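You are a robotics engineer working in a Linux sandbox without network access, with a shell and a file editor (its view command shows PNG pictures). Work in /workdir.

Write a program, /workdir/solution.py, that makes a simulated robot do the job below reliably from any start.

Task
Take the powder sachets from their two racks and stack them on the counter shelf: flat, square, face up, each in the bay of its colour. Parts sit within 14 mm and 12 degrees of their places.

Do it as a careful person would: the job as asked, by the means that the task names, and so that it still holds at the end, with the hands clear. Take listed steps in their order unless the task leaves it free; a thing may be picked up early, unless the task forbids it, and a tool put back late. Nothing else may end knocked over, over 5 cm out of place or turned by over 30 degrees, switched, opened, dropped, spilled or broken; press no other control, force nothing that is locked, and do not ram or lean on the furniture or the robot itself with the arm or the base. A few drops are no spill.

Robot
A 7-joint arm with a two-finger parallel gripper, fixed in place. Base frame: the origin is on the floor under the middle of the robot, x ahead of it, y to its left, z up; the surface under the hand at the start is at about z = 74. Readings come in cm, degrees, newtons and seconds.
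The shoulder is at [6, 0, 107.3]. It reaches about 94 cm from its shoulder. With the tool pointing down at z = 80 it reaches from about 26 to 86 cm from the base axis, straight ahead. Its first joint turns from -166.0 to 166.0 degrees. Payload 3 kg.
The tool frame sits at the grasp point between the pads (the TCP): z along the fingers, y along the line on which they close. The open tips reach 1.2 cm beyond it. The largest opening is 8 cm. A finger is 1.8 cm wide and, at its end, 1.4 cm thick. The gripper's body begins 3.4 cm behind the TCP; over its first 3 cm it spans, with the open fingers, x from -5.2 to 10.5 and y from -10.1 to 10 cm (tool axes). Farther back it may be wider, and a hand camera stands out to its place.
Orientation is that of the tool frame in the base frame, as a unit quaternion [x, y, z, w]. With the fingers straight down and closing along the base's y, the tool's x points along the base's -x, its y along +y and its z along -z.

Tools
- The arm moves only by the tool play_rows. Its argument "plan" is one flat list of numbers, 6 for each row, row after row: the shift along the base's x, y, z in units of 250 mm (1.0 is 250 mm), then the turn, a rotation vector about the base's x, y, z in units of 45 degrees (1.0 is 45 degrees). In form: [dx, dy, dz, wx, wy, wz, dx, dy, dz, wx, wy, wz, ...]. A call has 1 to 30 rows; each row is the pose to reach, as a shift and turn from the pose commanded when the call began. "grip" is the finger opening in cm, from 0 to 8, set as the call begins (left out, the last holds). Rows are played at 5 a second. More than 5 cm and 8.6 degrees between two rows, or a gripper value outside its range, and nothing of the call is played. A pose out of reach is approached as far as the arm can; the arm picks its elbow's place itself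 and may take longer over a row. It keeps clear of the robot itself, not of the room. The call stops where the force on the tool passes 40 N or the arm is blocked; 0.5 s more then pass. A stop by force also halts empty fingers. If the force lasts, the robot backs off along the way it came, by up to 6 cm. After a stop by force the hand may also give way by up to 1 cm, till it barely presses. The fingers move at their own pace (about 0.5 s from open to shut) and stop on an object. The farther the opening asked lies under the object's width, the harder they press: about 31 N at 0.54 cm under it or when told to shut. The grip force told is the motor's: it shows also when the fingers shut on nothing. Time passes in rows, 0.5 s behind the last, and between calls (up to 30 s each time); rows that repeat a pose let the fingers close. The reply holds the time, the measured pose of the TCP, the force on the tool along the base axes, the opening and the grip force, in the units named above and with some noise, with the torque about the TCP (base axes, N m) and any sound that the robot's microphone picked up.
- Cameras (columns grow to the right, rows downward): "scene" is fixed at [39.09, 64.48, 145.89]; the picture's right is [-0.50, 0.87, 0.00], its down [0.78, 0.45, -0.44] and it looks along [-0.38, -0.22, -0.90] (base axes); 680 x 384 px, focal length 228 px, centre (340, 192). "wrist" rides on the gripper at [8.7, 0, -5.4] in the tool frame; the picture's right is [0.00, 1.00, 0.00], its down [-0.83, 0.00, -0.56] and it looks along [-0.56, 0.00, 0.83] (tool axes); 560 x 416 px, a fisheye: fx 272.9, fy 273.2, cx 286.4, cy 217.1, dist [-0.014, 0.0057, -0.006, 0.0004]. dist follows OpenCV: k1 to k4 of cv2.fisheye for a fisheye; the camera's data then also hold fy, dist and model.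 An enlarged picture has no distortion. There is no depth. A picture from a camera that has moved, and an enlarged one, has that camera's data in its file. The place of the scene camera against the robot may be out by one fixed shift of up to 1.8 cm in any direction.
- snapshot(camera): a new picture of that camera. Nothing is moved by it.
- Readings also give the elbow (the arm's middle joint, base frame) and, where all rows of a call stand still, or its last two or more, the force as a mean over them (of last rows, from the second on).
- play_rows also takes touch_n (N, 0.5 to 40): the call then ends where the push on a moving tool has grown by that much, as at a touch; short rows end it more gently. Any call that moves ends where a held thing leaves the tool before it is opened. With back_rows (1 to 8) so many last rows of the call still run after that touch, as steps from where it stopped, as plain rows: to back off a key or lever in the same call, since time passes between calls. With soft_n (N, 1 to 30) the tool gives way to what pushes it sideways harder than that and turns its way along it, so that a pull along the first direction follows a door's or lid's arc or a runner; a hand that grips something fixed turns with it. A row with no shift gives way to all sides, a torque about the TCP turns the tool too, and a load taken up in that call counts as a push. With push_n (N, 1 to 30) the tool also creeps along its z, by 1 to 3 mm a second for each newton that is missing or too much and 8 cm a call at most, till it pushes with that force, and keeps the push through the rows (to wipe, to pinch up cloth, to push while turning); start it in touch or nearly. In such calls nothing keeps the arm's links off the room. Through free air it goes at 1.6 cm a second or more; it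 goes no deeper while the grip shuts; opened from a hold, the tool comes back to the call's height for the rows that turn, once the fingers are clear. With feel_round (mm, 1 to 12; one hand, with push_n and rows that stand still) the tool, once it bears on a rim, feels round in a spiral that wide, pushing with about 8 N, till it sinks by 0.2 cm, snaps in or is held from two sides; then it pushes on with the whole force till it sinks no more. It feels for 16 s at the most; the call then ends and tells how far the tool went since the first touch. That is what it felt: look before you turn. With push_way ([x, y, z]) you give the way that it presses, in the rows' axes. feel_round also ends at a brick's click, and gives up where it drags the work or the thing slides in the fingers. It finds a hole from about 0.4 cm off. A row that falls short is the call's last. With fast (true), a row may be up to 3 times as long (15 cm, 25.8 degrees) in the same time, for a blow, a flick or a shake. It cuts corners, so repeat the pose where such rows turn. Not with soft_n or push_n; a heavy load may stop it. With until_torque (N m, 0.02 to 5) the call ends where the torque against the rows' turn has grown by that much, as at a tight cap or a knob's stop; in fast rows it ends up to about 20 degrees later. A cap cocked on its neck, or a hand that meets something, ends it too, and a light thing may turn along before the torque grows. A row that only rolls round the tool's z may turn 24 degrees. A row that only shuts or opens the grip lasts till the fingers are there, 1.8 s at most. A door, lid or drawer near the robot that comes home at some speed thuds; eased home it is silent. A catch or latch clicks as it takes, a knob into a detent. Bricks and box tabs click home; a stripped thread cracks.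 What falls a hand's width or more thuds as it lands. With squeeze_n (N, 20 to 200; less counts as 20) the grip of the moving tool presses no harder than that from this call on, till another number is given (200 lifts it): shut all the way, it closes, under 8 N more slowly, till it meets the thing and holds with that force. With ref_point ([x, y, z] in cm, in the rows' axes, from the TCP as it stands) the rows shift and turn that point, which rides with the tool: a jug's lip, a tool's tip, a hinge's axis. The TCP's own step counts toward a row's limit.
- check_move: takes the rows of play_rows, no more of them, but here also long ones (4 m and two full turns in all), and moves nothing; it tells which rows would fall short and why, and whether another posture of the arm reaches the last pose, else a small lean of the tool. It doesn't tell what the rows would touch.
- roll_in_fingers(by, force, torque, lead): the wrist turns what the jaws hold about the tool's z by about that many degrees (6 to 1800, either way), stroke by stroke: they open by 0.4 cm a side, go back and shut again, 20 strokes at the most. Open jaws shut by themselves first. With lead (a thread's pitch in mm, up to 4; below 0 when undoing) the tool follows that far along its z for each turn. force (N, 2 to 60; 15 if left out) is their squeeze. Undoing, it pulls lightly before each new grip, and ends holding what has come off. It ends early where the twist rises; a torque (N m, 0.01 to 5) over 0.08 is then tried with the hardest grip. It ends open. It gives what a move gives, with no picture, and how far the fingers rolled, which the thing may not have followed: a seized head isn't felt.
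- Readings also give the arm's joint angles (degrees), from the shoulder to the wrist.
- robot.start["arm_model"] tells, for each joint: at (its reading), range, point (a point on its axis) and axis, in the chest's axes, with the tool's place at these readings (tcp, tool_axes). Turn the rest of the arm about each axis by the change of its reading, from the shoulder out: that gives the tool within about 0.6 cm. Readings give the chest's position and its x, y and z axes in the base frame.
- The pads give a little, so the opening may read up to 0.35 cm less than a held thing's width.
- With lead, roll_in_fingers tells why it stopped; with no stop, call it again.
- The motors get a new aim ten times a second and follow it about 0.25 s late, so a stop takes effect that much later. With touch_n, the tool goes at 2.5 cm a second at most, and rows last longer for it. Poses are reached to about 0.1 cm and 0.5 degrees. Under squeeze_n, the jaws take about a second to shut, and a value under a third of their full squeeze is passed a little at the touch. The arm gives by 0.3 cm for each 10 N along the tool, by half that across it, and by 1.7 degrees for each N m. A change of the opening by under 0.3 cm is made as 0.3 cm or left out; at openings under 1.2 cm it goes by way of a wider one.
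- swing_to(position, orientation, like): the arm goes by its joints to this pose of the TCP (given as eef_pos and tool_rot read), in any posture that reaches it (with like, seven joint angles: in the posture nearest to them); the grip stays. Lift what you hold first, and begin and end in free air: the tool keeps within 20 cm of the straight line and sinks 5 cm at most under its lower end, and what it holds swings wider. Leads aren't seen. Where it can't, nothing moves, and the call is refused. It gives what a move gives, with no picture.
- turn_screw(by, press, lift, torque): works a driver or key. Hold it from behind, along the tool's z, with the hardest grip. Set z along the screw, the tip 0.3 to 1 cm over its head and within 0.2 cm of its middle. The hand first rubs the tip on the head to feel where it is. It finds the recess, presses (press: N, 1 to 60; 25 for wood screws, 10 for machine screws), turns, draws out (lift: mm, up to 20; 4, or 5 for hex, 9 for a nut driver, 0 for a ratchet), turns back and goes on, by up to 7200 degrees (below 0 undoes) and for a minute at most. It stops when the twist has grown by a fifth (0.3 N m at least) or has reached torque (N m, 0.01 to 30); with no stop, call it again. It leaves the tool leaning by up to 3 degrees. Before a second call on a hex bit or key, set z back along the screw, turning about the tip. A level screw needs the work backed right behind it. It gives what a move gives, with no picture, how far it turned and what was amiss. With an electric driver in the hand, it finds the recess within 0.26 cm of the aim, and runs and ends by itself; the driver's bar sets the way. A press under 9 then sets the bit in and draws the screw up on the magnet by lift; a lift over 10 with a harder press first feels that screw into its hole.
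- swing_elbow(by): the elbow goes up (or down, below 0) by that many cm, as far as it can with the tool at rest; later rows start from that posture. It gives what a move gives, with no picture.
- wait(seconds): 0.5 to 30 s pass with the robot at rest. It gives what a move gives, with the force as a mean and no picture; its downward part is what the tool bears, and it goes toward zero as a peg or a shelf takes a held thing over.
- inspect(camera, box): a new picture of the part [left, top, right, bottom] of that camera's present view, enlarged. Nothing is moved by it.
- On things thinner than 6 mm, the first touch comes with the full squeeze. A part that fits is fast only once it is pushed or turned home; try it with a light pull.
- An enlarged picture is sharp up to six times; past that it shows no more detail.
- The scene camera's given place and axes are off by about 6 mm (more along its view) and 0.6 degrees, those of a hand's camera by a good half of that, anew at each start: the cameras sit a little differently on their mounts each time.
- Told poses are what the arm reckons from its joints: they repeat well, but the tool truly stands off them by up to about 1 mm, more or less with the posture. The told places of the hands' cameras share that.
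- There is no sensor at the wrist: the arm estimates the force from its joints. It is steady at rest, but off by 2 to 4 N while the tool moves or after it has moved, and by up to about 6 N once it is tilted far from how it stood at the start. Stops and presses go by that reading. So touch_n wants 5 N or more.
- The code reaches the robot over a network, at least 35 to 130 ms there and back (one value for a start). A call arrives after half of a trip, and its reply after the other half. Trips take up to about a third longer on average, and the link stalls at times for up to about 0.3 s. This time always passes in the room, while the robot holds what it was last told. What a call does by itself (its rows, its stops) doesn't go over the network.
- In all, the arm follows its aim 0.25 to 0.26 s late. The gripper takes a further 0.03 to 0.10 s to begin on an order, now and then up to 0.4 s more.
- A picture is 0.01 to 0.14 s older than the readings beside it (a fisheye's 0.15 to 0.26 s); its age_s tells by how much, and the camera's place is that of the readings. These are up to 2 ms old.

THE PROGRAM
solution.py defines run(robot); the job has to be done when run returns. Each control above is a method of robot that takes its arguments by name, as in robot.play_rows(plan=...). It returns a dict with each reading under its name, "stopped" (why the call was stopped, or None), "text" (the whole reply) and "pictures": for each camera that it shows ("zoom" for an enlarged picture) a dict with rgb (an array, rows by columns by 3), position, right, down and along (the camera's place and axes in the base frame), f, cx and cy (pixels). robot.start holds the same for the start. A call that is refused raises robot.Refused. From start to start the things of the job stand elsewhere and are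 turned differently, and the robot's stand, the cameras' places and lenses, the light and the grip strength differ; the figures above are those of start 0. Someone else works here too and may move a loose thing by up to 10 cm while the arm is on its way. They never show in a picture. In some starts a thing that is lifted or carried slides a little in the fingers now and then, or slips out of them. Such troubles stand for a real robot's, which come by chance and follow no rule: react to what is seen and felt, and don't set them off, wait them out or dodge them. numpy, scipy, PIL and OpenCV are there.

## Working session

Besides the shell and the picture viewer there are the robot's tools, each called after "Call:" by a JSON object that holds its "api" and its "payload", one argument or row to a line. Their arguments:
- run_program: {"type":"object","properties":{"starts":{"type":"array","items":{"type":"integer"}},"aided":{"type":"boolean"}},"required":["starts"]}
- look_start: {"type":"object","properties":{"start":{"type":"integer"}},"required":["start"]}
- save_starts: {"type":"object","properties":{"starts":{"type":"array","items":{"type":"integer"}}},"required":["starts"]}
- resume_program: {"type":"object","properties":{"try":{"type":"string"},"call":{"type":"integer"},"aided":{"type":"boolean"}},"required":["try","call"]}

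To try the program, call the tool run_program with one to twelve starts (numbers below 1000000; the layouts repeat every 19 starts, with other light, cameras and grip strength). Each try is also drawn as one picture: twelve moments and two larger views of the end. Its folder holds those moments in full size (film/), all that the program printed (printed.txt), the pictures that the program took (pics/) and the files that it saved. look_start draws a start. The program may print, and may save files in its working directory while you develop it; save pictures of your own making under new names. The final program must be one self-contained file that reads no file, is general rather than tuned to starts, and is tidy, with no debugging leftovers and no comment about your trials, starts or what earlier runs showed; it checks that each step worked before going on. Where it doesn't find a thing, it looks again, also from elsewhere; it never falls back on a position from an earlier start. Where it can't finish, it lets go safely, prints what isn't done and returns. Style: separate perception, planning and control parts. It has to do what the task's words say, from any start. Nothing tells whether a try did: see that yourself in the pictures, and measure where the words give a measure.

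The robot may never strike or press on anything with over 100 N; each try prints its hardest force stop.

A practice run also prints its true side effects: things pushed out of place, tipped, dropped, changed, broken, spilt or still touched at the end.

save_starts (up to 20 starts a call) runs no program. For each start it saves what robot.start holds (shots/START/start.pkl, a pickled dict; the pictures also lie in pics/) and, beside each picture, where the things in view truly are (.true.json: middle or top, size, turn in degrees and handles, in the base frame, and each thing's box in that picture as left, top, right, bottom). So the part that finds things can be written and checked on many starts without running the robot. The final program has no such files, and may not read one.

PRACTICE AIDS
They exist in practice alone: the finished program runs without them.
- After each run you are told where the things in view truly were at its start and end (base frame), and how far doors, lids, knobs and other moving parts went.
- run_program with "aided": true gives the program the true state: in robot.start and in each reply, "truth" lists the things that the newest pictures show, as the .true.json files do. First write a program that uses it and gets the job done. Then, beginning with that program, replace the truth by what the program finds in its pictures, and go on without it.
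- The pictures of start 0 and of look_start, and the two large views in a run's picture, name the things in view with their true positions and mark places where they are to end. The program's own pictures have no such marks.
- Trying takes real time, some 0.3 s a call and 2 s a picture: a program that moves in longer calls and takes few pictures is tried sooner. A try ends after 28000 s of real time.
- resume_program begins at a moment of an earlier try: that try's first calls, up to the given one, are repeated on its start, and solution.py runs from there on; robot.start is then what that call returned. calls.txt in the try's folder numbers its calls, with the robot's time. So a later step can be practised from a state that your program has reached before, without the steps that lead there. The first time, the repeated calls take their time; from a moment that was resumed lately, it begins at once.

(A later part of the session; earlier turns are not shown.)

```bash
cd /workdir; cat src/40_plan*
```

```text
# =============================================================================
# Planning
# =============================================================================

REACH = 78.5                    # from the shoulder's axis, with the fingers down and the elbow still bent
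NEAREST = 31.0                  # that the raised wrist comes to that axis
HOVER, SWING, PARK = 96.0, 99.5, 108.0          # heights of the tool: on straight ways, on swings, at the end
CARRY, ENTRY = 86.7, 88.4                       # of a carried sachet's lower edge: on its way, over its bay
LANE = 2.5                      # in the shelf's frame: where sachets are carried along it
SNUG_OPENING, PICK_OPENING, LAY_OPENING, WIDE_OPENING = 1.7, 2.3, 4.2, 8.0
LEAN = 16.0                     # of a sachet as it is stood in its bay, to keep the fingers off the right divider
LOWEST = 83.6                   # of the leaning tool, to keep the palm off the left divider
FOOT, HEEL = 1.15, 0.85         # from the divider to the middle of its lower edge: as stood, and once let go
SHORT_FOOT = 4.3                # from the back wall, so that a short edge is stood clear of the stack's bevel
SKEW = 35.0                     # at which a short edge enters its bay, to have room on both sides
HEAVES = (0, 7, 12, 18)                         # by which a finger may steepen a leaning stray
RISES = (0, 15, 30, 45, 55, 62)                 # out of a stray's plane, at which the fingers may come to it


def heading(degrees):
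    return turn(UP, degrees)[:, 0]


def downward(point, yaw, tilt=0.0):
    """The tool at a point with its fingers down; its camera is on the side opposite to `yaw`."""
    return Frame(np.array(point, float), turn(UP, yaw) @ turn((0, 1, 0), tilt) @ np.diag([-1.0, 1.0, -1.0]))


def at_height(tool, height):
    return tool.shifted(UP * (height - tool.origin[2]))


def upright(tool):
    """The tool turned the shortest way till its fingers point down."""
    axis = np.cross(tool.axes[:, 2], -UP)
    return Frame(tool.origin, turn(axis / (np.linalg.norm(axis) + 1e-9), angle_of(-tool.axes[2, 2])) @ tool.axes)


class Kinematics:
    """The arm's model, to choose postures with the elbow up."""

    def __init__(self, start):
        model = start["arm_model"]
        self.rest = np.array(model["at"], float)
        self.low, self.high = np.array(model["range"], float).T + [[6.0], [-6.0]]
        self.points = np.array(model["point"], float) + start["chest position"]
        self.axes = np.array(model["axis"], float)
        self.axes /= np.linalg.norm(self.axes, axis=1, keepdims=True)
        self.tool = Frame(np.array(model["tcp"], float) + start["chest position"], np.array(model["tool_axes"]).T)
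        self.shoulder = self.points[1] * (1, 1, 0)

    def forward(self, joints):
        """The tool's frame and the Jacobian (lengths in units of 30 cm) at these joint angles."""
        turns = Rotation.from_rotvec(self.axes * np.radians(joints - self.rest)[:, None]).as_matrix()
        link, points, axes = Frame(np.zeros(3), np.eye(3)), [], []
        for point, axis, rotation in zip(self.points, self.axes, turns):
            points.append(link.to_base(point))
            axes.append(link.axes @ axis)
            link = Frame(link.to_base(point - rotation @ point), link.axes @ rotation)
        tool = Frame(link.to_base(self.tool.origin), link.axes @ self.tool.axes)
        return tool, np.vstack([np.cross(axes, tool.origin - points).T / 30, np.transpose(axes)])

    def posture(self, goal):
        """Joint angles that put the tool at the goal, or None."""
        away = goal.origin - self.shoulder
        bearing = np.degrees(np.arctan2(away[1], away[0]))
        yaw = np.degrees(np.arctan2(-goal.axes[0, 1], goal.axes[1, 1]))
        middle = (self.low[6] + self.high[6]) / 2
        natural = np.array([bearing, 20, 0, 110, 0, 50, middle + wrap(bearing - yaw - middle)])
        joints = np.clip(natural, self.low, self.high)
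        for step in range(50):
            tool, jacobian = self.forward(joints)
            error = np.append((goal.origin - tool.origin) / 30, Rotation.from_matrix(goal.axes @ tool.axes.T).as_rotvec())
            free = np.ones(7, bool)
            for _ in range(2):
                part = jacobian * free
                inverse = part.T @ np.linalg.inv(part @ part.T + 1e-3 * np.eye(6))
                change = np.degrees(inverse @ error)
                if step < 20:
                    change += 0.3 * (np.eye(7) - inverse @ part) @ ((natural - joints) * free)
                free &= ~((joints <= self.low) & (change < 0) | (joints >= self.high) & (change > 0))
            joints = np.clip(joints + change * min(1, 20 / (np.abs(change).max() + 1e-9)), self.low, self.high)
        return joints if np.linalg.norm(error) < 0.005 else None

    def within_reach(self, tool):
        """The raised tool's frame, moved in toward the shoulder or out from it as far as needed."""
        away, wrist = (tool.to_base([(0, 0, 0), (0, 0, -WRIST)]) - self.shoulder) * (1, 1, 0)
        shift = min(0, REACH - np.linalg.norm(away)) + max(0, NEAREST - np.linalg.norm(wrist))
        return tool.shifted(shift * away / np.linalg.norm(away))

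    def overreach(self, rack, slot):
        """How far the rack has to slide along its row toward the robot for the slot to be in reach."""
        along, across, _ = Frame.on_table(rack.pose).to_local(self.shoulder)
        return rack.slot_x(slot) - along - np.sqrt(max(REACH ** 2 - across ** 2, 0))


def shelf_views(shelf):
    """Places from which to see the shelf: from its front first, then from its other sides."""
    frame, yaw = Frame.on_table(shelf.pose), shelf.pose[2]
    return [downward(frame.to_base((-3, 0, 104)), yaw, 8), downward(frame.to_base((0, 4, 102)), yaw - 90),
            downward(frame.to_base((0, -4, 102)), yaw + 90), downward(frame.to_base((0, 0, 97)), yaw + 180)]


def rack_views(shelf, side):
    """Places from which to see what stands beside the shelf."""
    frame, yaw = Frame.on_table(shelf.pose), shelf.pose[2]
    return [downward(frame.to_base((x, side * y, z)), yaw + 90 * side)
            for x, y, z in ((0, 28, 101), (-6, 24, 104), (4, 32, 104))]


def over_slot(rack, slot, height):
    """The tool over a slot, ready to pinch, with its camera on the side of the shelf."""
    return downward(Frame.on_table(rack.pose).to_base((rack.slot_x(slot), 0, height)), rack.pose[2] + 90 * rack.side)


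def over_bay(shelf, bay, height, yaw=0.0):
    return downward(Frame.on_table(shelf.pose).to_base((0, shelf.bay_y(bay), height)), shelf.pose[2] + yaw)


def views_round(spot, yaw):
    """Places from which to see a spot on or near the shelf from four sides."""
    return [at_height(downward(spot - 8 * heading(side), side), 103) for side in yaw + np.array([-90, 0, 90, 180])]


class Laying:
    """Places of the tool that stand a sachet by a wall of its bay and let it sink over, face up.

    Held by a long edge it stands by the right divider, else by the back wall; `bay` has its y the way it sinks.
    """

    def __init__(self, shelf, bay, hold):
        yaw, self.wall, self.foot, self.skew = (0, BAY_WIDE, FOOT + hold.doubt / 2, 0) if hold.span == WIDTH else (90, BAY_DEEP, SHORT_FOOT, SKEW)
        above = over_bay(shelf, bay, 0, yaw + (180 if hold.face > 0 else 0))
        self.hold, self.upright, self.level = hold, above.axes, shelf.level(bay)
        self.bay = Frame(above.to_base((-hold.offset, 0, 0)), turn(UP, shelf.pose[2] + yaw))

    def standing(self, lift=0.0):
        """The tool with the leaning sachet's lower edge `lift` above the stack; the higher, the wider of the wall."""
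        sin, cos, reach = np.sin(np.radians(LEAN)), np.cos(np.radians(LEAN)), self.hold.span - self.hold.depth
        y = self.foot - self.wall + reach * sin + np.clip(0.2 * (lift - 0.5), 0, 0.6)
        z = max(self.level + THICK / 2 * sin + reach * cos + lift, LOWEST)
        return Frame(self.bay.to_base((0, y, z)), turn(self.bay.axes[:, 0], -LEAN) @ turn(UP, np.interp(lift, (0, 3.5), (0, self.skew))) @ self.upright)

    def entry(self):
        return at_height(self.standing(WIDTH), ENTRY + self.hold.span - self.hold.depth)

    def propping(self, slope, opening):
        """The upright tool as one finger bears the sachet's top edge, as low as the palm may go."""
        span = self.hold.span - THICK
        pad = HEEL - self.wall + span * np.cos(np.radians(slope)) + THICK / 2
        tip = max(self.level + span * np.sin(np.radians(slope)), BACK_TOP + 0.4 - PALM - TIP)
        return Frame(self.bay.to_base((0, pad - opening / 2, tip + TIP)), self.upright)

    def released(self):
        """The tool once its finger has left the sachet."""
        return self.propping(30, LAY_OPENING).shifted(0.5 * (self.bay.axes[:, 1] + UP))


def plan_carry(shelf, tool, entry):
    """The way to a bay, low over the rack and the row of bays: into the lane, then turning, then along it."""
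    frame, turned = Frame.on_table(shelf.pose), upright(entry).axes
    (_, first, _), (_, last, height) = frame.to_local([tool.origin, entry.origin])
    inside = np.clip(first, -BAY_PITCH, BAY_PITCH)
    legs = ((first + np.clip(inside - first, -3, 3), tool.axes), (inside, turned), (last, turned))
    return [Frame(frame.to_base((LANE, y, height + CARRY - ENTRY)), axes) for y, axes in legs] + [entry]


def needs_nudge(pose):
    """Whether a sachet at this pose in its bay is askew, or too far toward the front, where no wall holds it."""
    return pose[0] < -0.75 or abs(wrap(2 * pose[2]) / 2) > 7


def plan_nudge(shelf, bay, pose):
    """The tool before the front edge of a bay's top sachet, and where it has pushed that edge home."""
    tip = max(shelf.level(bay) - LAYER + 0.3, LIP_TOP + 0.3)
    home = Frame.on_table(shelf.pose).to_base((-LENGTH / 2 - FINGER_HALF, shelf.bay_y(bay), tip + TIP))
    return [downward(home - way * heading(shelf.pose[2]), shelf.pose[2]) for way in (2.5 - min(pose[0], 0), 0.0)]


def in_shelf(shelf, stray):
    """A stray's place in the shelf's frame, its turn from lying square (-90 to 90) and its slope."""
    along = Frame.on_table(shelf.pose).axes.T @ stray.axes[:, 0]
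    return (Frame.on_table(shelf.pose).to_local(stray.origin), wrap(2 * np.degrees(np.arctan2(along[1], along[0]))) / 2,
            angle_of(abs(stray.axes[2, 2])))


def on_its_stack(shelf, bay, stray):
    """Whether a stray lies face up on the bay's stack, a nudge at most from its place."""
    (x, y, z), yaw, slope = in_shelf(shelf, stray)
    placed = abs(x) < 2.8 and abs(y - shelf.bay_y(bay)) < 2.5 and abs(z - shelf.level(bay)) < 2.3
    return placed and abs(yaw) < 14 and slope < 12 and stray.axes[2, 2] > 0


def in_slot(rack, stray, colour):
    """The empty slot into which a stray has dropped and how it stands there, or None."""
    frame = Frame.on_table(rack.pose)
    (x, y, z), facing = frame.to_local(stray.origin), frame.axes[:, 0] @ stray.axes[:, 2]
    slot = int(np.clip(np.rint(x / PITCH + (SLOTS - 1) / 2), 0, SLOTS - 1))
    sunk = abs(x - rack.slot_x(slot)) < 1.2 and abs(y) < 4.5 and z < RACK_TOP + 1.0 and abs(stray.axes[2, 0]) < 0.2
    return (slot, Sachet(colour, int(np.sign(facing)), y)) if sunk and abs(facing) > 0.95 and not rack.slots[slot] else None


def finger_points(opening):
    """Points all over the room that the fingers take as they shut from this opening, in the tool frame."""
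    points = grid(FINGER_HALF * np.arange(-1, 1.1, 0.5), np.linspace(-1, 1, 27), np.arange(-PALM, TIP + 0.1, 0.46))
    x, share, z = points.reshape(-1, 3).T
    return np.c_[x, share * (opening / 2 + FINGER_THICK + 0.9 * (z < -0.7)), z]


def body_points():
    """Points all over the palm, the camera and the wrist, in the tool frame."""
    parts = [grid(np.linspace(-3.2, 3.2, 15), np.linspace(-10.1, 10.1, 43), (-PALM, -5, -7, -10)),
             grid(np.linspace(-5.2, 11.3, 35), np.linspace(-1.8, 1.8, 9), (-5.7, -8, -10.7)),
             grid(np.linspace(-6, 6, 9), np.linspace(-6, 6, 9), (-12, -18, -24, -30))]
    return np.vstack([part.reshape(-1, 3) for part in parts])


def backed_off(tool):
    return tool.shifted(-5 * tool.axes[:, 2])


def way_in(place, kinematics):
    """How the fingers come to a place among the things: from above, and the last part along themselves."""
    return kinematics.within_reach(at_height(backed_off(place), SWING)), backed_off(place)


def passable(places, points, relief, kinematics):
    """Whether the hand has room, and the arm postures, on the way in to the places and through them."""
    above, before = way_in(places[0], kinematics)
    places = [*(above.toward(before, share) for share in (0, 0.4, 0.7, 0.85)),
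              *(before.toward(places[0], share) for share in (0, 0.5, 0.75)), *places]
    if any(relief.clearance(place.to_base(points)).min() < 0.2 for place in reversed(places)):
        return False
    postures = np.array(list(takewhile(lambda posture: posture is not None, map(kinematics.posture, places))))
    return len(postures) == len(places) and np.abs(np.diff(postures, axis=0)).max() < 150


@dataclass
class Pinch:
    """A way to take up a stray by an edge; if the fingers shut on it at a slant, it turns into line as it is lifted."""
    hold: Hold
    place: Frame
    opening: float
    cost: float


def pinches(stray):
    """Ways to take a stray by one of its edges, whether there is room for them or not.

    The top edge of a leaning one may be met with a fingertip only: as the fingers shut, they heave it up between them.
    """
    normal = stray.axes[:, 2] * np.sign(stray.axes[2, 2])
    for (axis, span, edge), sign, heave, rise in product(((0, LENGTH, WIDTH), (1, WIDTH, LENGTH)), BOTH, HEAVES, RISES):
        out = sign * stray.axes[:, axis]
        along = np.cross(out, normal)
        inward, upper = -turn(along, heave + rise) @ out, turn(along, heave + rise) @ normal
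        if inward[2] > -0.6 or upper[2] < -0.1 or heave and out[2] < 0.45:
            continue
        heaved = span * (turn(along, heave) @ out - out)
        for depth, slack, side, offset in product((PINCH, 1.2, 0.3), (4.0, 2.5), BOTH, np.linspace(-1, 1, 9) * (edge / 2 - 1.2)):
            slant = (depth + TIP) * np.tan(np.radians(rise))
            opening = slant + slack + 2 * heaved @ upper
            if opening > WIDE_OPENING + 1 or depth + TIP + heaved @ inward < (1.6 if rise > 40 else 0.5):
                continue
            axes = np.c_[side * np.cross(upper, inward), side * upper, inward]
            place = stray.origin + span / 2 * out + heaved - offset * axes[:, 0] + depth * inward + slant / 2 * upper
            hold = Hold(np.sign(stray.axes[:, 2] @ normal) * side, span, depth, offset, doubt=1.0)
            cost = (rise + 4 * heave) / 20 + abs(offset) / 2 + 2 / (depth + 0.2) + 4 * (1 + inward[2]) + 5 / slack + span / 6
            yield Pinch(hold, Frame(place, axes), min(opening, WIDE_OPENING), cost)


def plan_pinch(stray, relief, kinematics, tried=()):
    """The surest way to take up a stray by an edge that stands free, apart from the places tried; or None."""
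    body = body_points()
    for pinch in sorted(pinches(stray), key=lambda pinch: pinch.cost):
        fresh = all(np.linalg.norm(pinch.place.origin - place.origin) > 1.0 for place in tried)
        if fresh and passable([pinch.place], np.vstack([finger_points(pinch.opening), body]), relief, kinematics):
            return pinch
    return None


def plan_push(stray, relief, kinematics):
    """Places of the shut tool that push a stray along, on what bears it, till it can be pinched; or None."""
    hand, points = np.vstack([finger_points(0), body_points()]), stray.to_base(sachet_print()[0])
    under = -THICK * stray.axes[:, 2] * np.sign(stray.axes[2, 2])
    for distance, (axis, span), sign in product(np.arange(2.0, 17.0, 1.5), ((0, LENGTH), (1, WIDTH)), BOTH):
        inward, along = sign * stray.axes[:, axis], stray.axes[:, 1 - axis]
        yaw = np.degrees(np.arctan2(inward[1], inward[0]))
        way = heading(yaw)
        moving = points + np.linspace(0, distance + 0.6, 12)[:, None, None] * way
        leading = ((points - stray.origin) @ way > 1.0) & (points[:, 2] > stray.origin[2] - 1.0)
        if abs(inward[2]) > 0.25 or relief.clearance(moving).min() < -0.5 or relief.clearance(moving[-1, leading] + under).min() > 0:
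            continue
        for aside, facing in product((0, 3 * along[2]), (0, 180, 90, -90)):
            edge = stray.origin - span / 2 * inward + aside * along + (TIP - 0.35 - abs(along[2])) * UP
            edge -= (FINGER_THICK if facing % 180 else FINGER_HALF) * way
            path = [downward(edge + step * way, yaw + facing) for step in (-1.0, distance / 2, distance + 0.6)]
            if passable(path, hand, relief, kinematics):
                if plan_pinch(stray.shifted(distance * way), relief, kinematics):
                    return path
                break
    return None


class Scoop:
    """A way to take up a stray that lies flat on a stack: one pad of the open tool raises it against the back wall.

    The edge holds on the pad by friction alone, so the way keeps cutting into the wall, and the light shelf
    gives by about a centimetre.
    """
    FIRST_LEAN, SINK = 15.0, 0.8

    def __init__(self, shelf, stray, side, lean):
        (x, y, _), yaw, _ = in_shelf(shelf, stray)
        bay = shelf.bay_at(y)
        self.shelf, self.side, self.lean, self.level, self.y = shelf, side, lean, shelf.level(bay), shelf.bay_y(bay)
        low, high = self.level + LOW, max(self.level + 0.25, LIP_TOP + 0.55)
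        middles = [(np.array([x, y, 0]) - 1.5 * heading(yaw), yaw)]
        middles += [(np.array([self.touching(angle), self.y, 0]), angle) for angle in np.linspace(yaw, 0, 5)]
        self.pushing = [self.pad(middle - LENGTH / 2 * heading(angle) + high * UP, self.FIRST_LEAN, angle) for middle, angle in middles]
        self.pushing.append(self.pad((BAY_DEEP - LENGTH, self.y, low), self.FIRST_LEAN))
        self.raising = [self.bearing(slope, self.level + THICK / 2 - low) for slope in np.r_[0:16:2.5, 20:66 - lean:5]]
        self.raising.append(self.in_line())
        face = np.sign(stray.axes[2, 2] * self.raising[-1].axes[:, 1] @ heading(shelf.pose[2]))
        self.hold = Hold(face, LENGTH, offset=np.clip(y - self.y, -0.6, 0.6) * self.raising[-1].axes[:, 0] @ heading(shelf.pose[2] + 90), doubt=1.5)

    @staticmethod
    def touching(yaw):
        """The x of the sachet's middle as it meets the wall at that angle."""
        return BAY_DEEP - np.abs(heading(yaw)) @ (LENGTH / 2, WIDTH / 2, 0)

    def leaning(self, lean, yaw=0.0):
        """The axes of the tool as it leans away from the wall, and its directions toward the wall and to the wrist."""
        leaning = turn(UP, self.shelf.pose[2] + yaw) @ turn((0, 1, 0), -lean)
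        return leaning @ downward(UP, 90 * self.side).axes, leaning[:, 0], leaning[:, 2]

    def pad(self, point, lean, yaw=0.0, depth=0.0):
        """The tool with the near finger's pad at a point in the shelf's frame, `depth` from its tip."""
        axes, ahead, back = self.leaning(lean, yaw)
        return Frame(Frame.on_table(self.shelf.pose).to_base(point) + WIDE_OPENING / 2 * ahead + (TIP - depth) * back, axes)

    def bearing(self, slope, depth):
        """The tool as it bears the near edge; once the sachet is steep, that edge slides up the pad."""
        sin, cos = np.sin(np.radians(slope)), np.cos(np.radians(slope))
        x = BAY_DEEP + np.interp(slope, (0, 10, 45), (0.2, 0.75, 1.7)) - LENGTH * cos
        z = self.level + LENGTH * sin + max(THICK / 2 - BEVEL * sin, -self.SINK)
        return self.pad((x, self.y, z), np.interp(slope, (7, 20), (self.FIRST_LEAN, self.lean)),
                        depth=np.interp(slope + self.lean, (58, 75), (depth, 2.5)))

    def in_line(self):
        axes, _, back = self.leaning(self.lean)
        foot = Frame.on_table(self.shelf.pose).to_base((BAY_DEEP + 1.0, self.y, self.level - self.SINK))
        return Frame(foot + (LENGTH - PINCH) * back, axes)
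LOW = 0.05


def plan_scoop(shelf, stray, relief, kinematics):
    """The way to take up a stray that lies flat and lengthwise on a stack, or None."""
    (x, y, z), yaw, slope = in_shelf(shelf, stray)
    bay = shelf.bay_at(y)
    in_bay = abs(x) < BAY_DEEP and abs(y - shelf.bay_y(bay)) < 3 and abs(yaw) < 35
    if not in_bay or not shelf.counts[bay] or z > min(shelf.level(bay) + 2.5, WALL_TOP - 0.7) or slope > 15:
        return None
    for lean, side in product((20.0, 15.0), BOTH):
        scoop = Scoop(shelf, stray, side, lean)
        if passable([scoop.pushing[0], *scoop.raising[::4], scoop.raising[-1]], body_points(), relief, kinematics):
            return scoop
    return None


def astride_wall(pose, bay):
    """The tool ready to pinch the top of the back wall of a shelf that stands at this pose."""
    return downward(Frame.on_table(pose).to_base((BAY_DEEP + WALL / 2, Shelf.bay_y(bay), BACK_TOP + 0.5)), pose[2] + 90)


def plan_draw_back(shelf):
    """Where to pinch a shelf that has been shoved, and where to draw it to; None while the shove is small."""
    ways = [(astride_wall(shelf.pose, bay), astride_wall(shelf.pose - shelf.shoved, bay)) for bay in range(BAYS)]
    off = [np.linalg.norm(there.origin - here.origin) for here, there in ways]
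    return ways[BAYS // 2 if min(off) > 0.6 * max(off) else np.argmax(off)] if max(off) > 2.5 else None
```

```bash
cd /workdir; cat src/50_control*
```

```text
# =============================================================================
# Control
# =============================================================================

class Setback(Exception):
    """A step did not work."""


class Lost(Exception):
    """A fallen sachet could not be brought onto its stack."""


class Arm:
    """Moves of the tool to frames in the base, and pictures of its camera."""

    def __init__(self, robot):
        self.robot, self.state = robot, robot.start
        self.kinematics = Kinematics(robot.start)
        self.mount = np.zeros(6)
        self.settled = False    # whether a picture, which is a little old, would show the tool where it is

    @property
    def tool(self):
        return Frame(np.array(self.state["eef_pos"], float), Rotation.from_quat(self.state["tool_rot"]).as_matrix())

    @property
    def gap(self):
        return self.state["finger_gap"]

    def holds(self):
        return 0.15 < self.gap < 1.25 * THICK and self.state["grip_force"] > 8

    def swing(self, goal):
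        """Rise into free air and go to the goal; False if there is no way or the move was stopped."""
        posture = self.kinematics.posture(goal)
        if posture is None or not self.rise(HOVER - 1):
            return False
        try:
            self.state = self.robot.swing_to(position=goal.origin.tolist(), like=posture.tolist(),
                                             orientation=Rotation.from_matrix(goal.axes).as_quat().tolist())
        except self.robot.Refused:
            return False
        self.settled = False
        return not self.state["stopped"]

    def move(self, *goals, step=3.0, spin=None, rest=0, **options):
        """Go straight through the goals at `step` cm and `spin` degrees a row, then rest; False if it fell short."""
        path, spin = [self.tool], spin or min(8.0, 4 * step)
        for goal in goals:
            last = path[-1]
            count = int(max(np.linalg.norm(goal.origin - last.origin) / step, np.linalg.norm(last.turn_to(goal)) / spin)) + 1
            path += [last.toward(goal, (k + 1) / count) for k in range(count)]
        path += [path[-1]] * rest
        for first in range(0, len(path) - 1, 30):
            begin = path[first]
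            rows = [np.append((frame.origin - begin.origin) / 25, begin.turn_to(frame) / 45)
                    for frame in path[first + 1:first + 31]]
            try:
                self.state = self.robot.play_rows(plan=np.concatenate(rows).tolist(), **options)
            except self.robot.Refused:
                return False
            self.settled = rest > 0 and not self.state["stopped"]
            if self.state["stopped"]:
                return False
        return np.linalg.norm(self.tool.origin - path[-1].origin) < 0.5

    def carry(self, first, turned, *onward):
        """Go through these places; from the first to the second, turn the way that the wrist's range allows."""
        posture = self.kinematics.posture(turned)
        if posture is None:
            return False
        midway = self.kinematics.forward((posture + self.state["joint angles"]) / 2)[0]
        halfway = first.toward(turned, 0.5)
        if halfway.axes[:, 0] @ midway.axes[:, 0] < 0:
            halfway = Frame(halfway.origin, turn(UP, 180) @ halfway.axes)
        return self.move(first, halfway, turned, *onward, step=5.0, spin=20.0, rest=1, fast=True)

    def rise(self, height, step=3.0):
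        low = self.tool.origin[2] < height - 0.3
        return not low or self.move(self.kinematics.within_reach(at_height(self.tool, height)), step=step)

    def grip(self, opening, **options):
        self.move(rest=4, grip=opening, **options)

    def look(self):
        if not self.settled:
            self.move(rest=1)
        picture = self.robot.snapshot(camera="wrist")["pictures"]["wrist"]
        return View(picture, self.tool, hand_solids(self.gap), self.mount)

    def views_from(self, places):
        """A view from each of the places that the arm gets to, or from as near as it reaches."""
        for place in places:
            if self.swing(self.kinematics.within_reach(place)):
                yield self.look()
```

```bash
cd /workdir; cat src/60_job*
```

```text
# =============================================================================
# The job
# =============================================================================

ATTEMPTS = 6        # at each step
RESCUES = 12        # looks for a fallen sachet
ROUNDS = 2          # through all the sachets


class Survey:
    """Takes the camera round, and keeps the poses and contents of the shelf and the racks."""

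    def __init__(self, arm):
        self.arm, self.shelf, self.racks = arm, None, []

    def others(self, thing):
        return [other for other in (self.shelf, *self.racks) if other is not thing]

    def find_shelf(self):
        """Find the shelf, read its labels and calibrate the camera on it."""
        shoulder = self.arm.kinematics.shoulder
        for height in (108, 115):
            for bearing in (25, 0, 50, -25, -50):
                for view in self.arm.views_from([downward(shoulder + 38 * heading(bearing) + height * UP, bearing)]):
                    ahead = Shelf(np.append((shoulder + 55 * heading(bearing))[:2], bearing))
                    support, pose = search(view, ahead, (), 35.0, 60.0)
                    if support > 0.25 and self.examine(Shelf(pose)):
                        return
        raise Setback("the shelf was not found")

    def examine(self, shelf):
        views = list(self.arm.views_from(shelf_views(shelf)))
        if len(views) < 3:
            return False
        shelf.pose = search(views[0], shelf, (), 12.0, 20.0)[1]
        mount, support = calibrate(views, shelf)
        shelf.colours = read_bays(views[0], shelf)
        if support < SURE or not shelf.colours:
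            return False
        self.shelf, self.arm.mount = shelf, mount
        return True

    def find_rack(self, side):
        """Find the rack on one side of the shelf, and read it."""
        beside = np.append(Frame.on_table(self.shelf.pose).to_base((2, side * 33, 0))[:2], self.shelf.pose[2])
        rack = Rack(beside, side)
        for radius in (14.0, 24.0):
            for view in self.arm.views_from(rack_views(self.shelf, side)):
                support, pose = search(view, rack, self.others(rack), radius, 35.0)
                if support > SURE:
                    rack.pose = pose
                    self.racks.append(rack)
                    return self.read_rack(rack, [read_slots(view, rack)])
        raise Setback(f"{rack} was not found")

    def row_views(self, rack, slots):
        """Views of the rack from over these slots, or from over the last place of its row that is in reach."""
        for slot in slots:
            slot -= max(self.arm.kinematics.overreach(rack, slot), 0) / PITCH
            for view in self.arm.views_from([over_slot(rack, slot, HOVER)]):
                if self.update(view, rack):
                    yield view

    def read_rack(self, rack, readings):
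        """Add readings from along the rack's row until each unread slot's colour and facing are plain."""
        for view in self.row_views(rack, (0.5, 5.5, 2.5, 7, 4, 1.5)):
            readings.append(read_slots(view, rack))
            if len(readings) > 2:
                rack.slots = [new if old is UNREAD else old for old, new in zip(rack.slots, judge_slots(readings))]
            if UNREAD not in rack.slots:
                return

    def recount(self, rack):
        """Look into the slots again, for sachets that are gone from theirs or have dropped into another."""
        for view in self.row_views(rack, (7, 4, 1)):
            under = Frame.on_table(rack.pose).to_local(view.tool.origin)[0]
            for slot, sachet in enumerate(rack.slots):
                if abs(rack.slot_x(slot) - under) < 1.15 * PITCH:
                    rack.slots[slot] = (sachet or UNREAD) if slot_filled(view, rack, slot) else None
        if UNREAD in rack.slots:
            self.read_rack(rack, [])

    def update(self, view, thing):
        pose = track(view, thing, self.others(thing))
        if pose is not None:
            thing.pose = pose
        return pose is not None

    def confirm(self, thing):
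        """A view that shows the thing still standing where it stood: from here, or else from elsewhere."""
        before = thing.pose
        lookouts = shelf_views(thing)[:3] if thing is self.shelf else rack_views(self.shelf, thing.side)
        view = next((view for view in chain([self.arm.look()], self.arm.views_from(lookouts)) if self.update(view, thing)), None)
        if view is None or apart(before, thing.pose):
            raise Setback(f"{thing} was not {'where expected' if view else 'to be seen'}")
        return view

    def approach(self, thing, place):
        if not self.arm.swing(place):
            raise Setback(f"the hand did not get to {thing}")
        view = self.confirm(thing)
        if np.linalg.norm(view.tool.origin - place.origin) > 1.0:
            raise Setback(f"{thing} was not plain to see from close by")
        return view

    def things(self):
        return [self.shelf, *self.racks, *Beyond.all_round(self.shelf, self.racks)]

    def relief_round(self, spot):
        relief = Relief.from_above(spot, self.things())
        relief.drop_off(self.shelf.pose - self.shelf.shoved)
        return relief

    def find_stray(self, colour, spot):
        """The frame of a sachet of that colour that lies about near the spot, or None; closes in on what may be one."""
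        maps, solid = [], [replace(self.shelf, margin=-1.1), *self.racks]
        for closer in range(3):
            views = self.arm.views_from(views_round(spot, self.shelf.pose[2] + 45 * (closer % 2)))
            maps += [HueMap(view, self.things(), colour) for view in views]
            if len(maps) < 2:
                return None
            score, stray = fit_stray(maps, Relief.from_above(spot, solid))
            if score < FAINT or np.hypot(*(stray.origin - spot)[:2]) < 7 and (closer or score > PLAIN):
                break
            spot = stray.origin
        return stray if score > LIKELY else None

    def seek(self, bay, spot):
        """The frame of the sachet that is missing from a bay: near the spot, or else anywhere round the shelf."""
        for spot in (spot, *Frame.on_table(self.shelf.pose).to_base([(2, 27, 0), (2, -27, 0), (-6, 0, 0)])):
            stray = self.find_stray(self.shelf.colours[bay], spot)
            if stray is not None and not on_its_stack(self.shelf, bay, stray):
                return stray
        raise Lost("it fell and was not found again")

    def stack_grown(self, bay):
        """Whether one more sachet than counted lies on a stack; notes how the top one lies."""
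        places = [over_bay(self.shelf, bay, SWING + 2, yaw) for yaw in (0, 180)]
        views = [view for view in self.arm.views_from(places) if self.update(view, self.shelf)]
        if len(views) < 2:
            return False
        score, pose = match_band(views, self.shelf, bay, self.shelf.level(bay) - LAYER)
        if score > 0.45:
            self.shelf.tops[bay] = pose
        return stack_grown(views, self.shelf, bay)


class Job:
    """Moves the sachets one by one, colour by colour, and notes what it could not do."""

    def __init__(self, robot):
        self.arm = Arm(robot)
        self.survey = Survey(self.arm)
        self.setbacks = {}      # the last one of each task that is still open
        self.closed = set()     # bays on which nothing more may be laid

    @property
    def shelf(self):
        return self.survey.shelf

    def attempt(self, step, recover, *arguments):
        """Repeat a step until it works, recovering after each setback."""
        for left in reversed(range(ATTEMPTS)):
            try:
                return step(*arguments)
            except Setback:
                recover()
                if not left:
                    raise

    def let_go(self):
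        """Open the fingers, if they are shut, and take them straight up."""
        if self.arm.gap < PICK_OPENING - 0.3:
            self.arm.grip(PICK_OPENING)
        self.arm.rise(HOVER, step=1.5)

    def lift_clear(self):
        """Take the held sachet back up to where it can be carried."""
        self.arm.rise(HOVER, step=1.5)

    # ---- at the racks

    def pinch(self, rack, slot):
        """Shut the fingers on the top edge of the sachet in a slot."""
        arm = self.arm
        view = self.survey.approach(rack, over_slot(rack, slot, HOVER))
        if not slot_filled(view, rack, slot):
            raise Setback("its slot is empty")
        arm.move(over_slot(rack, slot, SACHET_TOP + 6), grip=PICK_OPENING)
        if not arm.move(over_slot(rack, slot, SACHET_TOP - 0.8), step=0.5, touch_n=8):
            raise Setback("the fingers met something on their way down")
        # Their thick roots pass between the neighbours only once the fingers are nearly shut.
        arm.move(arm.tool, arm.tool, over_slot(rack, slot, SACHET_TOP - PINCH), step=0.25, touch_n=8, grip=SNUG_OPENING)
        arm.grip(0)
        if not arm.holds() or not pinched_right(arm.look(), rack.slots[slot].colour):
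            raise Setback("the fingers missed it")

    def slide(self, rack, distance):
        """Draw the rack in along its row by the pinched sachet, or push it back."""
        before, row = self.arm.tool, heading(rack.pose[2])
        slid = self.arm.move(before.shifted(-distance * row), step=0.5, touch_n=15)
        drawn = (before.origin - self.arm.tool.origin) @ row
        rack.pose, rack.drawn = rack.pose - drawn * row, rack.drawn + drawn
        if not slid:
            raise Setback(f"{rack} did not slide")

    def take(self, rack, slot):
        """Lift a sachet out; gives the hold on it, or None if it slipped and did not fall back into its slot.

        A rack is drawn in while some of its sachets are out of reach, and pushed back once none are.
        """
        arm, filled = self.arm, rack.known()
        if arm.kinematics.overreach(rack, slot) > 0.5:
            self.pinch(rack, filled[0])
            self.slide(rack, arm.kinematics.overreach(rack, filled[-1]))
            self.let_go()
        self.pinch(rack, slot)
        room = -arm.kinematics.overreach(rack, filled[-1])
        if rack.drawn > 0.5 and (room > rack.drawn or len(filled) == 1):
            self.slide(rack, -min(rack.drawn, room))
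        lifted = arm.rise(CARRY + WIDTH - PINCH, step=1.5) and arm.holds()
        if not lifted:
            self.let_go()
            if slot_filled(self.survey.approach(rack, over_slot(rack, slot, HOVER)), rack, slot):
                raise Setback("it slipped back into its slot")
        sachet, rack.slots[slot] = rack.slots[slot], None
        row, across, _ = turn(UP, rack.pose[2]).T @ arm.tool.axes
        return Hold(np.sign(sachet.facing * row[1]), offset=sachet.shift * across[0]) if lifted else None

    def return_rack(self, rack):
        """Push back a rack that is still drawn in."""
        known = rack.known()
        if not known:
            raise Setback("it holds no sachet to push it by")
        self.pinch(rack, known[0])
        self.slide(rack, -min(rack.drawn, -self.arm.kinematics.overreach(rack, known[0])))
        self.let_go()

    # ---- at the shelf

    def stand(self, bay, hold):
        """Set the held sachet on its lower edge on the stack; gives the plan to go on with, or None if it fell."""
        arm, shelf = self.arm, self.shelf
        entry = Laying(shelf, bay, hold).entry()
        if arm.carry(*plan_carry(shelf, arm.tool, entry)):
            self.survey.confirm(shelf)
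        if not arm.holds():
            return None
        laying = Laying(shelf, bay, hold)
        if np.linalg.norm(arm.tool.origin - entry.origin) > 1.0:
            raise Setback("the hand did not get to the shelf")
        if arm.move(laying.standing(3.5), step=2.0):
            arm.move(laying.standing(0.5 - hold.doubt), step=0.25, touch_n=6)
        elif arm.holds():
            raise Setback("it met something on its way down")
        return laying if arm.holds() else None

    def tip_over(self, laying):
        """Let the standing sachet sink over, with a finger under it as far as the hand can follow."""
        arm = self.arm
        arm.grip(PICK_OPENING)
        arm.move(laying.propping(57, PICK_OPENING), step=0.6)
        arm.move(*(laying.propping(slope, LAY_OPENING) for slope in (48, 40, 30)), laying.released(),
                 step=0.5, grip=LAY_OPENING)

    def see_top(self, bay):
        """The pose in its bay of the top sachet; looks from here first, then from elsewhere."""
        places = [over_bay(self.shelf, bay, SWING + 2, yaw) for yaw in (0, 180)] + shelf_views(self.shelf)[1:3]
        for view in chain([self.arm.look()], self.arm.views_from(places)):
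            pose = read_top(view, self.shelf, bay) if self.survey.update(view, self.shelf) else None
            if pose is not None:
                self.shelf.tops[bay] = pose
                return pose
        return None

    def square_up(self, bay):
        """Push the top sachet home from the front while it is out of its place; False unless it lies flat and face up."""
        arm = self.arm
        for left in reversed(range(3)):
            arm.rise(SWING)
            pose = self.see_top(bay)
            if pose is None or not needs_nudge(pose):
                return pose is not None
            before, home = plan_nudge(self.shelf, bay, pose)
            if left and arm.swing(at_height(before, HOVER)) and arm.move(before, step=0.5, touch_n=8):
                arm.move(home, step=0.3, touch_n=10)
                arm.move(before, step=1.0)
        raise Setback("the top sachet lies askew or too far forward")

    def count_in(self, bay):
        """Count one more sachet in a bay and square it up; False, and not counted, unless it lies flat and face up."""
        self.shelf.counts[bay] += 1
        lies = self.square_up(bay)
        self.shelf.counts[bay] -= not lies
        return lies

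    def check_stack(self, bay):
        if not self.arm.swing(over_bay(self.shelf, bay, SWING)) or not self.square_up(bay):
            raise Setback("its top sachet is not seen to lie flat and face up")

    def in_order(self, bay):
        if not self.arm.swing(over_bay(self.shelf, bay, SWING + 2)):
            return False
        return self.see_top(bay) is not None if self.shelf.counts[bay] else floor_bare(self.arm.look(), self.shelf, bay)

    # ---- after a fall

    def reach_down(self, place, opening):
        """Bring the fingers to a place among the things; False if they touched something on the last part."""
        above, before = way_in(place, self.arm.kinematics)
        if not self.arm.swing(above) or not self.arm.move(before, step=0.5, touch_n=10, grip=opening):
            raise Setback("the hand did not get to it")
        return self.arm.move(place, step=0.3, touch_n=6)

    def lift_stray(self, hold):
        """Shut the fingers on a stray's edge, gently till it has turned into line; lift it, and turn the hand upright."""
        arm = self.arm
        arm.grip(0, squeeze_n=20)
        high = ENTRY + hold.span - hold.depth + abs(hold.offset) / 2
        lifted = arm.rise(high, step=0.6) or arm.rise(high, step=0.6)
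        arm.grip(0, squeeze_n=200)
        if not lifted or not arm.holds():
            raise Setback("it did not come up")
        arm.move(upright(arm.tool), spin=6.0)
        return replace(hold, depth=min(hold.depth, np.interp(arm.gap, (0.3, 1.1, 1.15), (-1.2, 0.3, PINCH))))

    def pinch_up(self, pinch):
        if not self.reach_down(pinch.place, pinch.opening):
            self.arm.move(backed_off(self.arm.tool), step=1.0)
            raise Setback("the fingers met something on their way to it")
        return self.lift_stray(pinch.hold)

    def scoop_up(self, scoop):
        arm, (first, *pushing) = self.arm, scoop.pushing
        if not self.reach_down(first, WIDE_OPENING) or not arm.move(*pushing, step=0.4, spin=2.0, touch_n=12):
            raise Setback("the fingers met something on their way to it")
        arm.move(*scoop.raising, step=0.8)
        return self.lift_stray(scoop.hold)

    def push_along(self, path):
        if self.reach_down(path[0], 0):
            self.arm.move(*path[1:], step=0.5, touch_n=8)
        self.arm.move(self.arm.tool.toward(path[0], 0.2))

    def draw_back(self, here, there):
        if self.reach_down(here, PICK_OPENING):
            self.arm.grip(0)
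            self.arm.move(there, step=0.3, touch_n=20)

    def take_up(self, stray, colour, tried):
        """Take up a stray as its place allows; gives the hold on it, or None if it was only pushed to a better place."""
        kinematics, relief = self.arm.kinematics, self.survey.relief_round(stray.origin)
        for rack in self.survey.racks:
            if found := in_slot(rack, stray, colour):
                slot, rack.slots[slot] = found
                return self.attempt(self.take, self.let_go, rack, slot)
        if pinch := plan_pinch(stray, relief, kinematics, tried):
            tried.append(pinch.place)
            return self.pinch_up(pinch)
        if scoop := plan_scoop(self.shelf, stray, relief, kinematics):
            return self.scoop_up(scoop)
        if path := plan_push(stray, relief, kinematics):
            return self.push_along(path)
        raise Lost("it fell and lies where the fingers can't get at it")

    def make_good(self, bay):
        """Bring a fallen sachet onto its stack; after each step toward that, look at what it has done."""
        shelf, survey = self.shelf, self.survey
        home, tried = shelf.pose - shelf.shoved, []
        for left in reversed(range(RESCUES)):
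            self.let_go()
            spot = self.arm.tool.origin
            grown = survey.stack_grown(bay)
            shelf.shoved = shelf.pose - home
            if grown and self.count_in(bay):
                return
            if not left:
                raise Lost("it fell and could not be taken up again")
            with suppress(Setback):
                if way := plan_draw_back(shelf):
                    self.draw_back(*way)
                elif hold := self.take_up(survey.seek(bay, spot), shelf.colours[bay], tried):
                    self.lay(bay, hold)

    # ---- the whole

    def lay(self, bay, hold):
        """Lay the held sachet on its stack; False if it fell, or had to be set down where the hand was."""
        try:
            laying = self.attempt(self.stand, self.lift_clear, bay, hold)
        except Setback:
            self.arm.move(at_height(self.arm.tool, RACK_TOP), step=0.5, touch_n=8)
            return False
        if laying:
            self.tip_over(laying)
        return laying is not None

    def transfer(self, rack, slot, bay):
        hold = self.attempt(self.take, self.let_go, rack, slot)
        if not (hold and self.lay(bay, hold) and self.count_in(bay)):
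            try:
                self.make_good(bay)
            except Lost:
                self.closed.update(other for other in range(BAYS) if not self.in_order(other))
                raise

    def perform(self, task, step, *arguments):
        """Do a step; if it fails, let go, note that and leave the way free for the next."""
        self.setbacks.pop(task, None)
        try:
            step(*arguments)
        except (Setback, Lost) as setback:
            self.setbacks[task] = setback
            self.let_go()

    def fill(self, bay, most=None):
        """Bring the bay its sachets, or so many of them, from the nearer rack first."""
        colour = self.shelf.colours[bay]
        racks = sorted(self.survey.racks, key=lambda rack: -rack.side * self.shelf.bay_y(bay))
        places = [(rack, slot) for rack in racks for slot in reversed(rack.filled()) if rack.slots[slot].colour == colour]
        for rack, slot in places[:most]:
            if bay not in self.closed:
                self.perform(f"the {colour} sachet from slot {slot + 1} of {rack}", self.transfer, rack, slot, bay)

    def work(self):
        survey = self.survey
        survey.find_shelf()
        for side in (1, -1):
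            self.perform(f"the sachets on the {SIDES[side]}", survey.find_rack, side)
        # A sachet that falls on another can be scooped up; on a bay's bare floor it lies sunk behind the lip.
        for bay in (0, BAYS - 1, *range(1, BAYS - 1)):
            self.fill(bay, most=1)
        for _ in range(ROUNDS):
            if any(rack.filled() for rack in survey.racks):
                for bay in range(BAYS):
                    self.fill(bay)
                for rack in survey.racks:
                    survey.recount(rack)
        for rack in survey.racks:
            if rack.drawn > 1.5:
                self.perform(f"pushing back {rack}", self.attempt, self.return_rack, self.let_go, rack)
        for bay, colour in enumerate(self.shelf.colours):
            if self.shelf.counts[bay]:
                self.perform(f"the {colour} stack", self.check_stack, bay)

    def report(self):
        racks, stacked = self.survey.racks, sum(self.shelf.counts) if self.shelf else 0
        missing = stacked < len(SIDES) * SLOTS
        lines = [f"{task}: {setback}" for task, setback in self.setbacks.items() if missing or not isinstance(setback, Lost)]
        lines += [f"{len(rack.filled())} sachets are left in {rack}" for rack in racks if rack.filled()]
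        return "\n".join(f"Not done: {line}" for line in lines) or f"Done: {stacked} sachets are stacked."


def run(robot):
    job = Job(robot)
    job.perform("the job", job.work)
    job.arm.rise(PARK)
    print(job.report())
```

```bash
cd /workdir; ls /tmp/phases.pkl /tmp/hm /tmp/H /tmp/own 2>&1 | head; ls dev; ls runs | tail -30; cat dev/build.sh; cat dev/p1.py; cat dev/v4.py
```

```text
/tmp/H
/tmp/own
/tmp/phases.pkl

/tmp/hm:
0.pkl
1.pkl
10.pkl
100.pkl
101.pkl
acc.py
base.py
build.sh
cam.py
drops.py
e1.py
e2.py
e3.py
e4.py
e5.py
ed.py
f2.sh
fails.sh
falls.py
h1.py
h2.py
h3.py
h4.py
h5.py
h6.py
h7.py
harness.py
k1.py
k2.py
kin.py
last.sh
layouts.pkl
lib.py
mkres.py
mkset.py
mont.py
p1.py
realdrops.pkl
res.sh
s1.py
s2.py
s3.py
s4.py
s5.py
s6.py
s7.py
s8.py
shelves.pkl
sim.py
sum.sh
v1.py
v10.py
v2.py
v3.py
v4.py
v5.py
v6.py
v7.py
v8.py
v9.py
x1.py
x2.py
x3.py
x4.py
x5.py
y1.py
y10.py
y11.py
y12.py
y2.py
y3.py
y4.py
y5.py
y6.py
y7.py
y8.py
y9.py
z1.py
z2.py
z3.py
z4.py
z5.py
z6.py
045_start1
045_start10
045_start2
045_start5
045_start6
045_start7
045_start8
046_start11
046_start13
046_start14
046_start3
046_start4
046_start9
047_start10
048_start10
049_start10
050_start10
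051_start10
052_start8
053_start11
054_start7
055_start13
056_start1
056_start11
056_start14
056_start3
056_start5
056_start8
057_start8
058_start8
#!/bin/sh
cd /workdir; cat src/*.py > solution.py; [ "$1" = final ] || cat dev/harness.py $1 >> solution.py; python3 -c "import solution"
import os
E=lambda k,d: float(os.environ.get(k,d))
class Core(Shelf):
    def stack(self, bay): return box(6.6 * BOTH, self.bay_y(bay) + 3.7 * BOTH, (TABLE, self.level(bay)))
def bearers(spot,sh,racks):
    r=Relief.from_above(spot,[Core(**vars(sh)),*racks]); r.near=cv2.dilate(r.height,cv2.getStructuringElement(cv2.MORPH_ELLIPSE,(37,37))); return r
def explained(maps, relief, centres, axes):
    local, face, back = sachet_print()
    points = centres[:, None] + local @ axes.swapaxes(1, 2)
    clearance = relief.clearance(points)
    score = E('IN',0.3) * clearance.clip(-1, 0).mean(1) - 0.05 * (clearance.min(1) - 1.5).clip(0) - E('HI',.05)*(centres[:,2]-relief.near[relief.cells(centres)]-E('H0',1.5)).clip(0)
    for hue_map in maps:
        rays = hue_map.eye - centres
        facing = (rays * axes[:, :, 2]).sum(1) / rays[:, 2]
        area = (np.abs(facing) + E('TH',0.05)) * ((hue_map.eye[2] - TABLE) / rays[:, 2]) ** 2
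        if E('PIX',0): area = area * (rays[:,2]/np.linalg.norm(rays,axis=1))**E('PIX',0)*1.2**E('PIX',0)
        surface = points + (0.25 * THICK * np.sign(facing)[:, None] * axes[:, :, 2])[:, None]
        hues=np.where(facing[:, None] > 0, face, back); cells=hue_map.cells(surface); seen=surface[..., 2] > hue_map.height[cells] - 0.3
        hues=hues*seen; a=(hues*hue_map.shown[cells]).mean(1); b=(hues**2).mean(1)+1e-6; g=np.clip(a/b,E('G0',1),E('G1',1))
        score += area * ((hue_map.surprise[cells]*seen).mean(1)+2*g*a-g*g*b) / 4
    return score
exec(open('/workdir/dev/lib.py').read())
from multiprocessing import Pool
S=[dict(s,rounds=0) for s in pickle.load(open('/tmp/phases.pkl','rb'))]
if len(sys.argv)>2 and sys.argv[2]!='-': exec(open(sys.argv[2]).read())
ACC=int(sys.argv[1])
def one(i):
    s=S[i]; maps=[]; out=[]
    for spot,M,sh,racks in pickle.load(open(f'/tmp/hm/{i}.pkl','rb')):
        sh=Shelf(**sh); racks=[Rack(p,sd,[y and Sachet(*y) for y in x]) for p,sd,x in racks]; F=Frame.on_table(sh.pose); maps=maps if ACC else []
        for m in M: h=HueMap.__new__(HueMap); h.__dict__=m; maps.append(h)
        sc,f=fit_stray(maps,bearers(spot,sh,racks) if 'bearers' in globals() else Relief.from_above(spot,[replace(sh,margin=-1.1),*racks]))
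        e=[(np.linalg.norm(f.origin-c[0]),abs(angle_of(abs(f.axes[2,2]))-c[1]),c) for c in s['cands']]; e=min(e,key=lambda x:x[0]) if e else (99,99,None)
        out.append((sc,e[0],e[1],F.to_local(f.origin),angle_of(abs(f.axes[2,2])),np.hypot(*(f.origin-spot)[:2]),f))
    return i,out,[(F.to_local(c[0]).round(0),c[1]) for c in s['cands']]
if __name__=='__main__':
    I=eval(sys.argv[3]) if len(sys.argv)>3 else range(len(S))
    with Pool(2) as p: R=p.map(one,I,1)
    pickle.dump(R,open('/tmp/v4.pkl','wb')); good=[]
    for i,out,c in R:
        ok=[o[1]<1.3 and o[2]<10 for o in out]; good+=[o[0] for o,k in zip(out,ok) if k]
        if c and not all(ok) or len(I)<25: print(i,S[i]['run'][1:].replace('_start',':'),S[i]['colour'][0],'|',*[f"{o[0]:.2f} "+(f'ok{o[1]:.1f}' if k else f"e{o[1]:.1f} {o[3].round(0).astype(int)} {o[4]:.0f}".replace('  ',' '))+' |' for o,k in zip(out,ok)],'T',*[f'{a.astype(int)} {b}'.replace('  ',' ') for a,b in c][:3])
    print('good',len(good),'of',sum(len(o) for _,o,_ in R),np.percentile(good,(0,5,25,50)))
```

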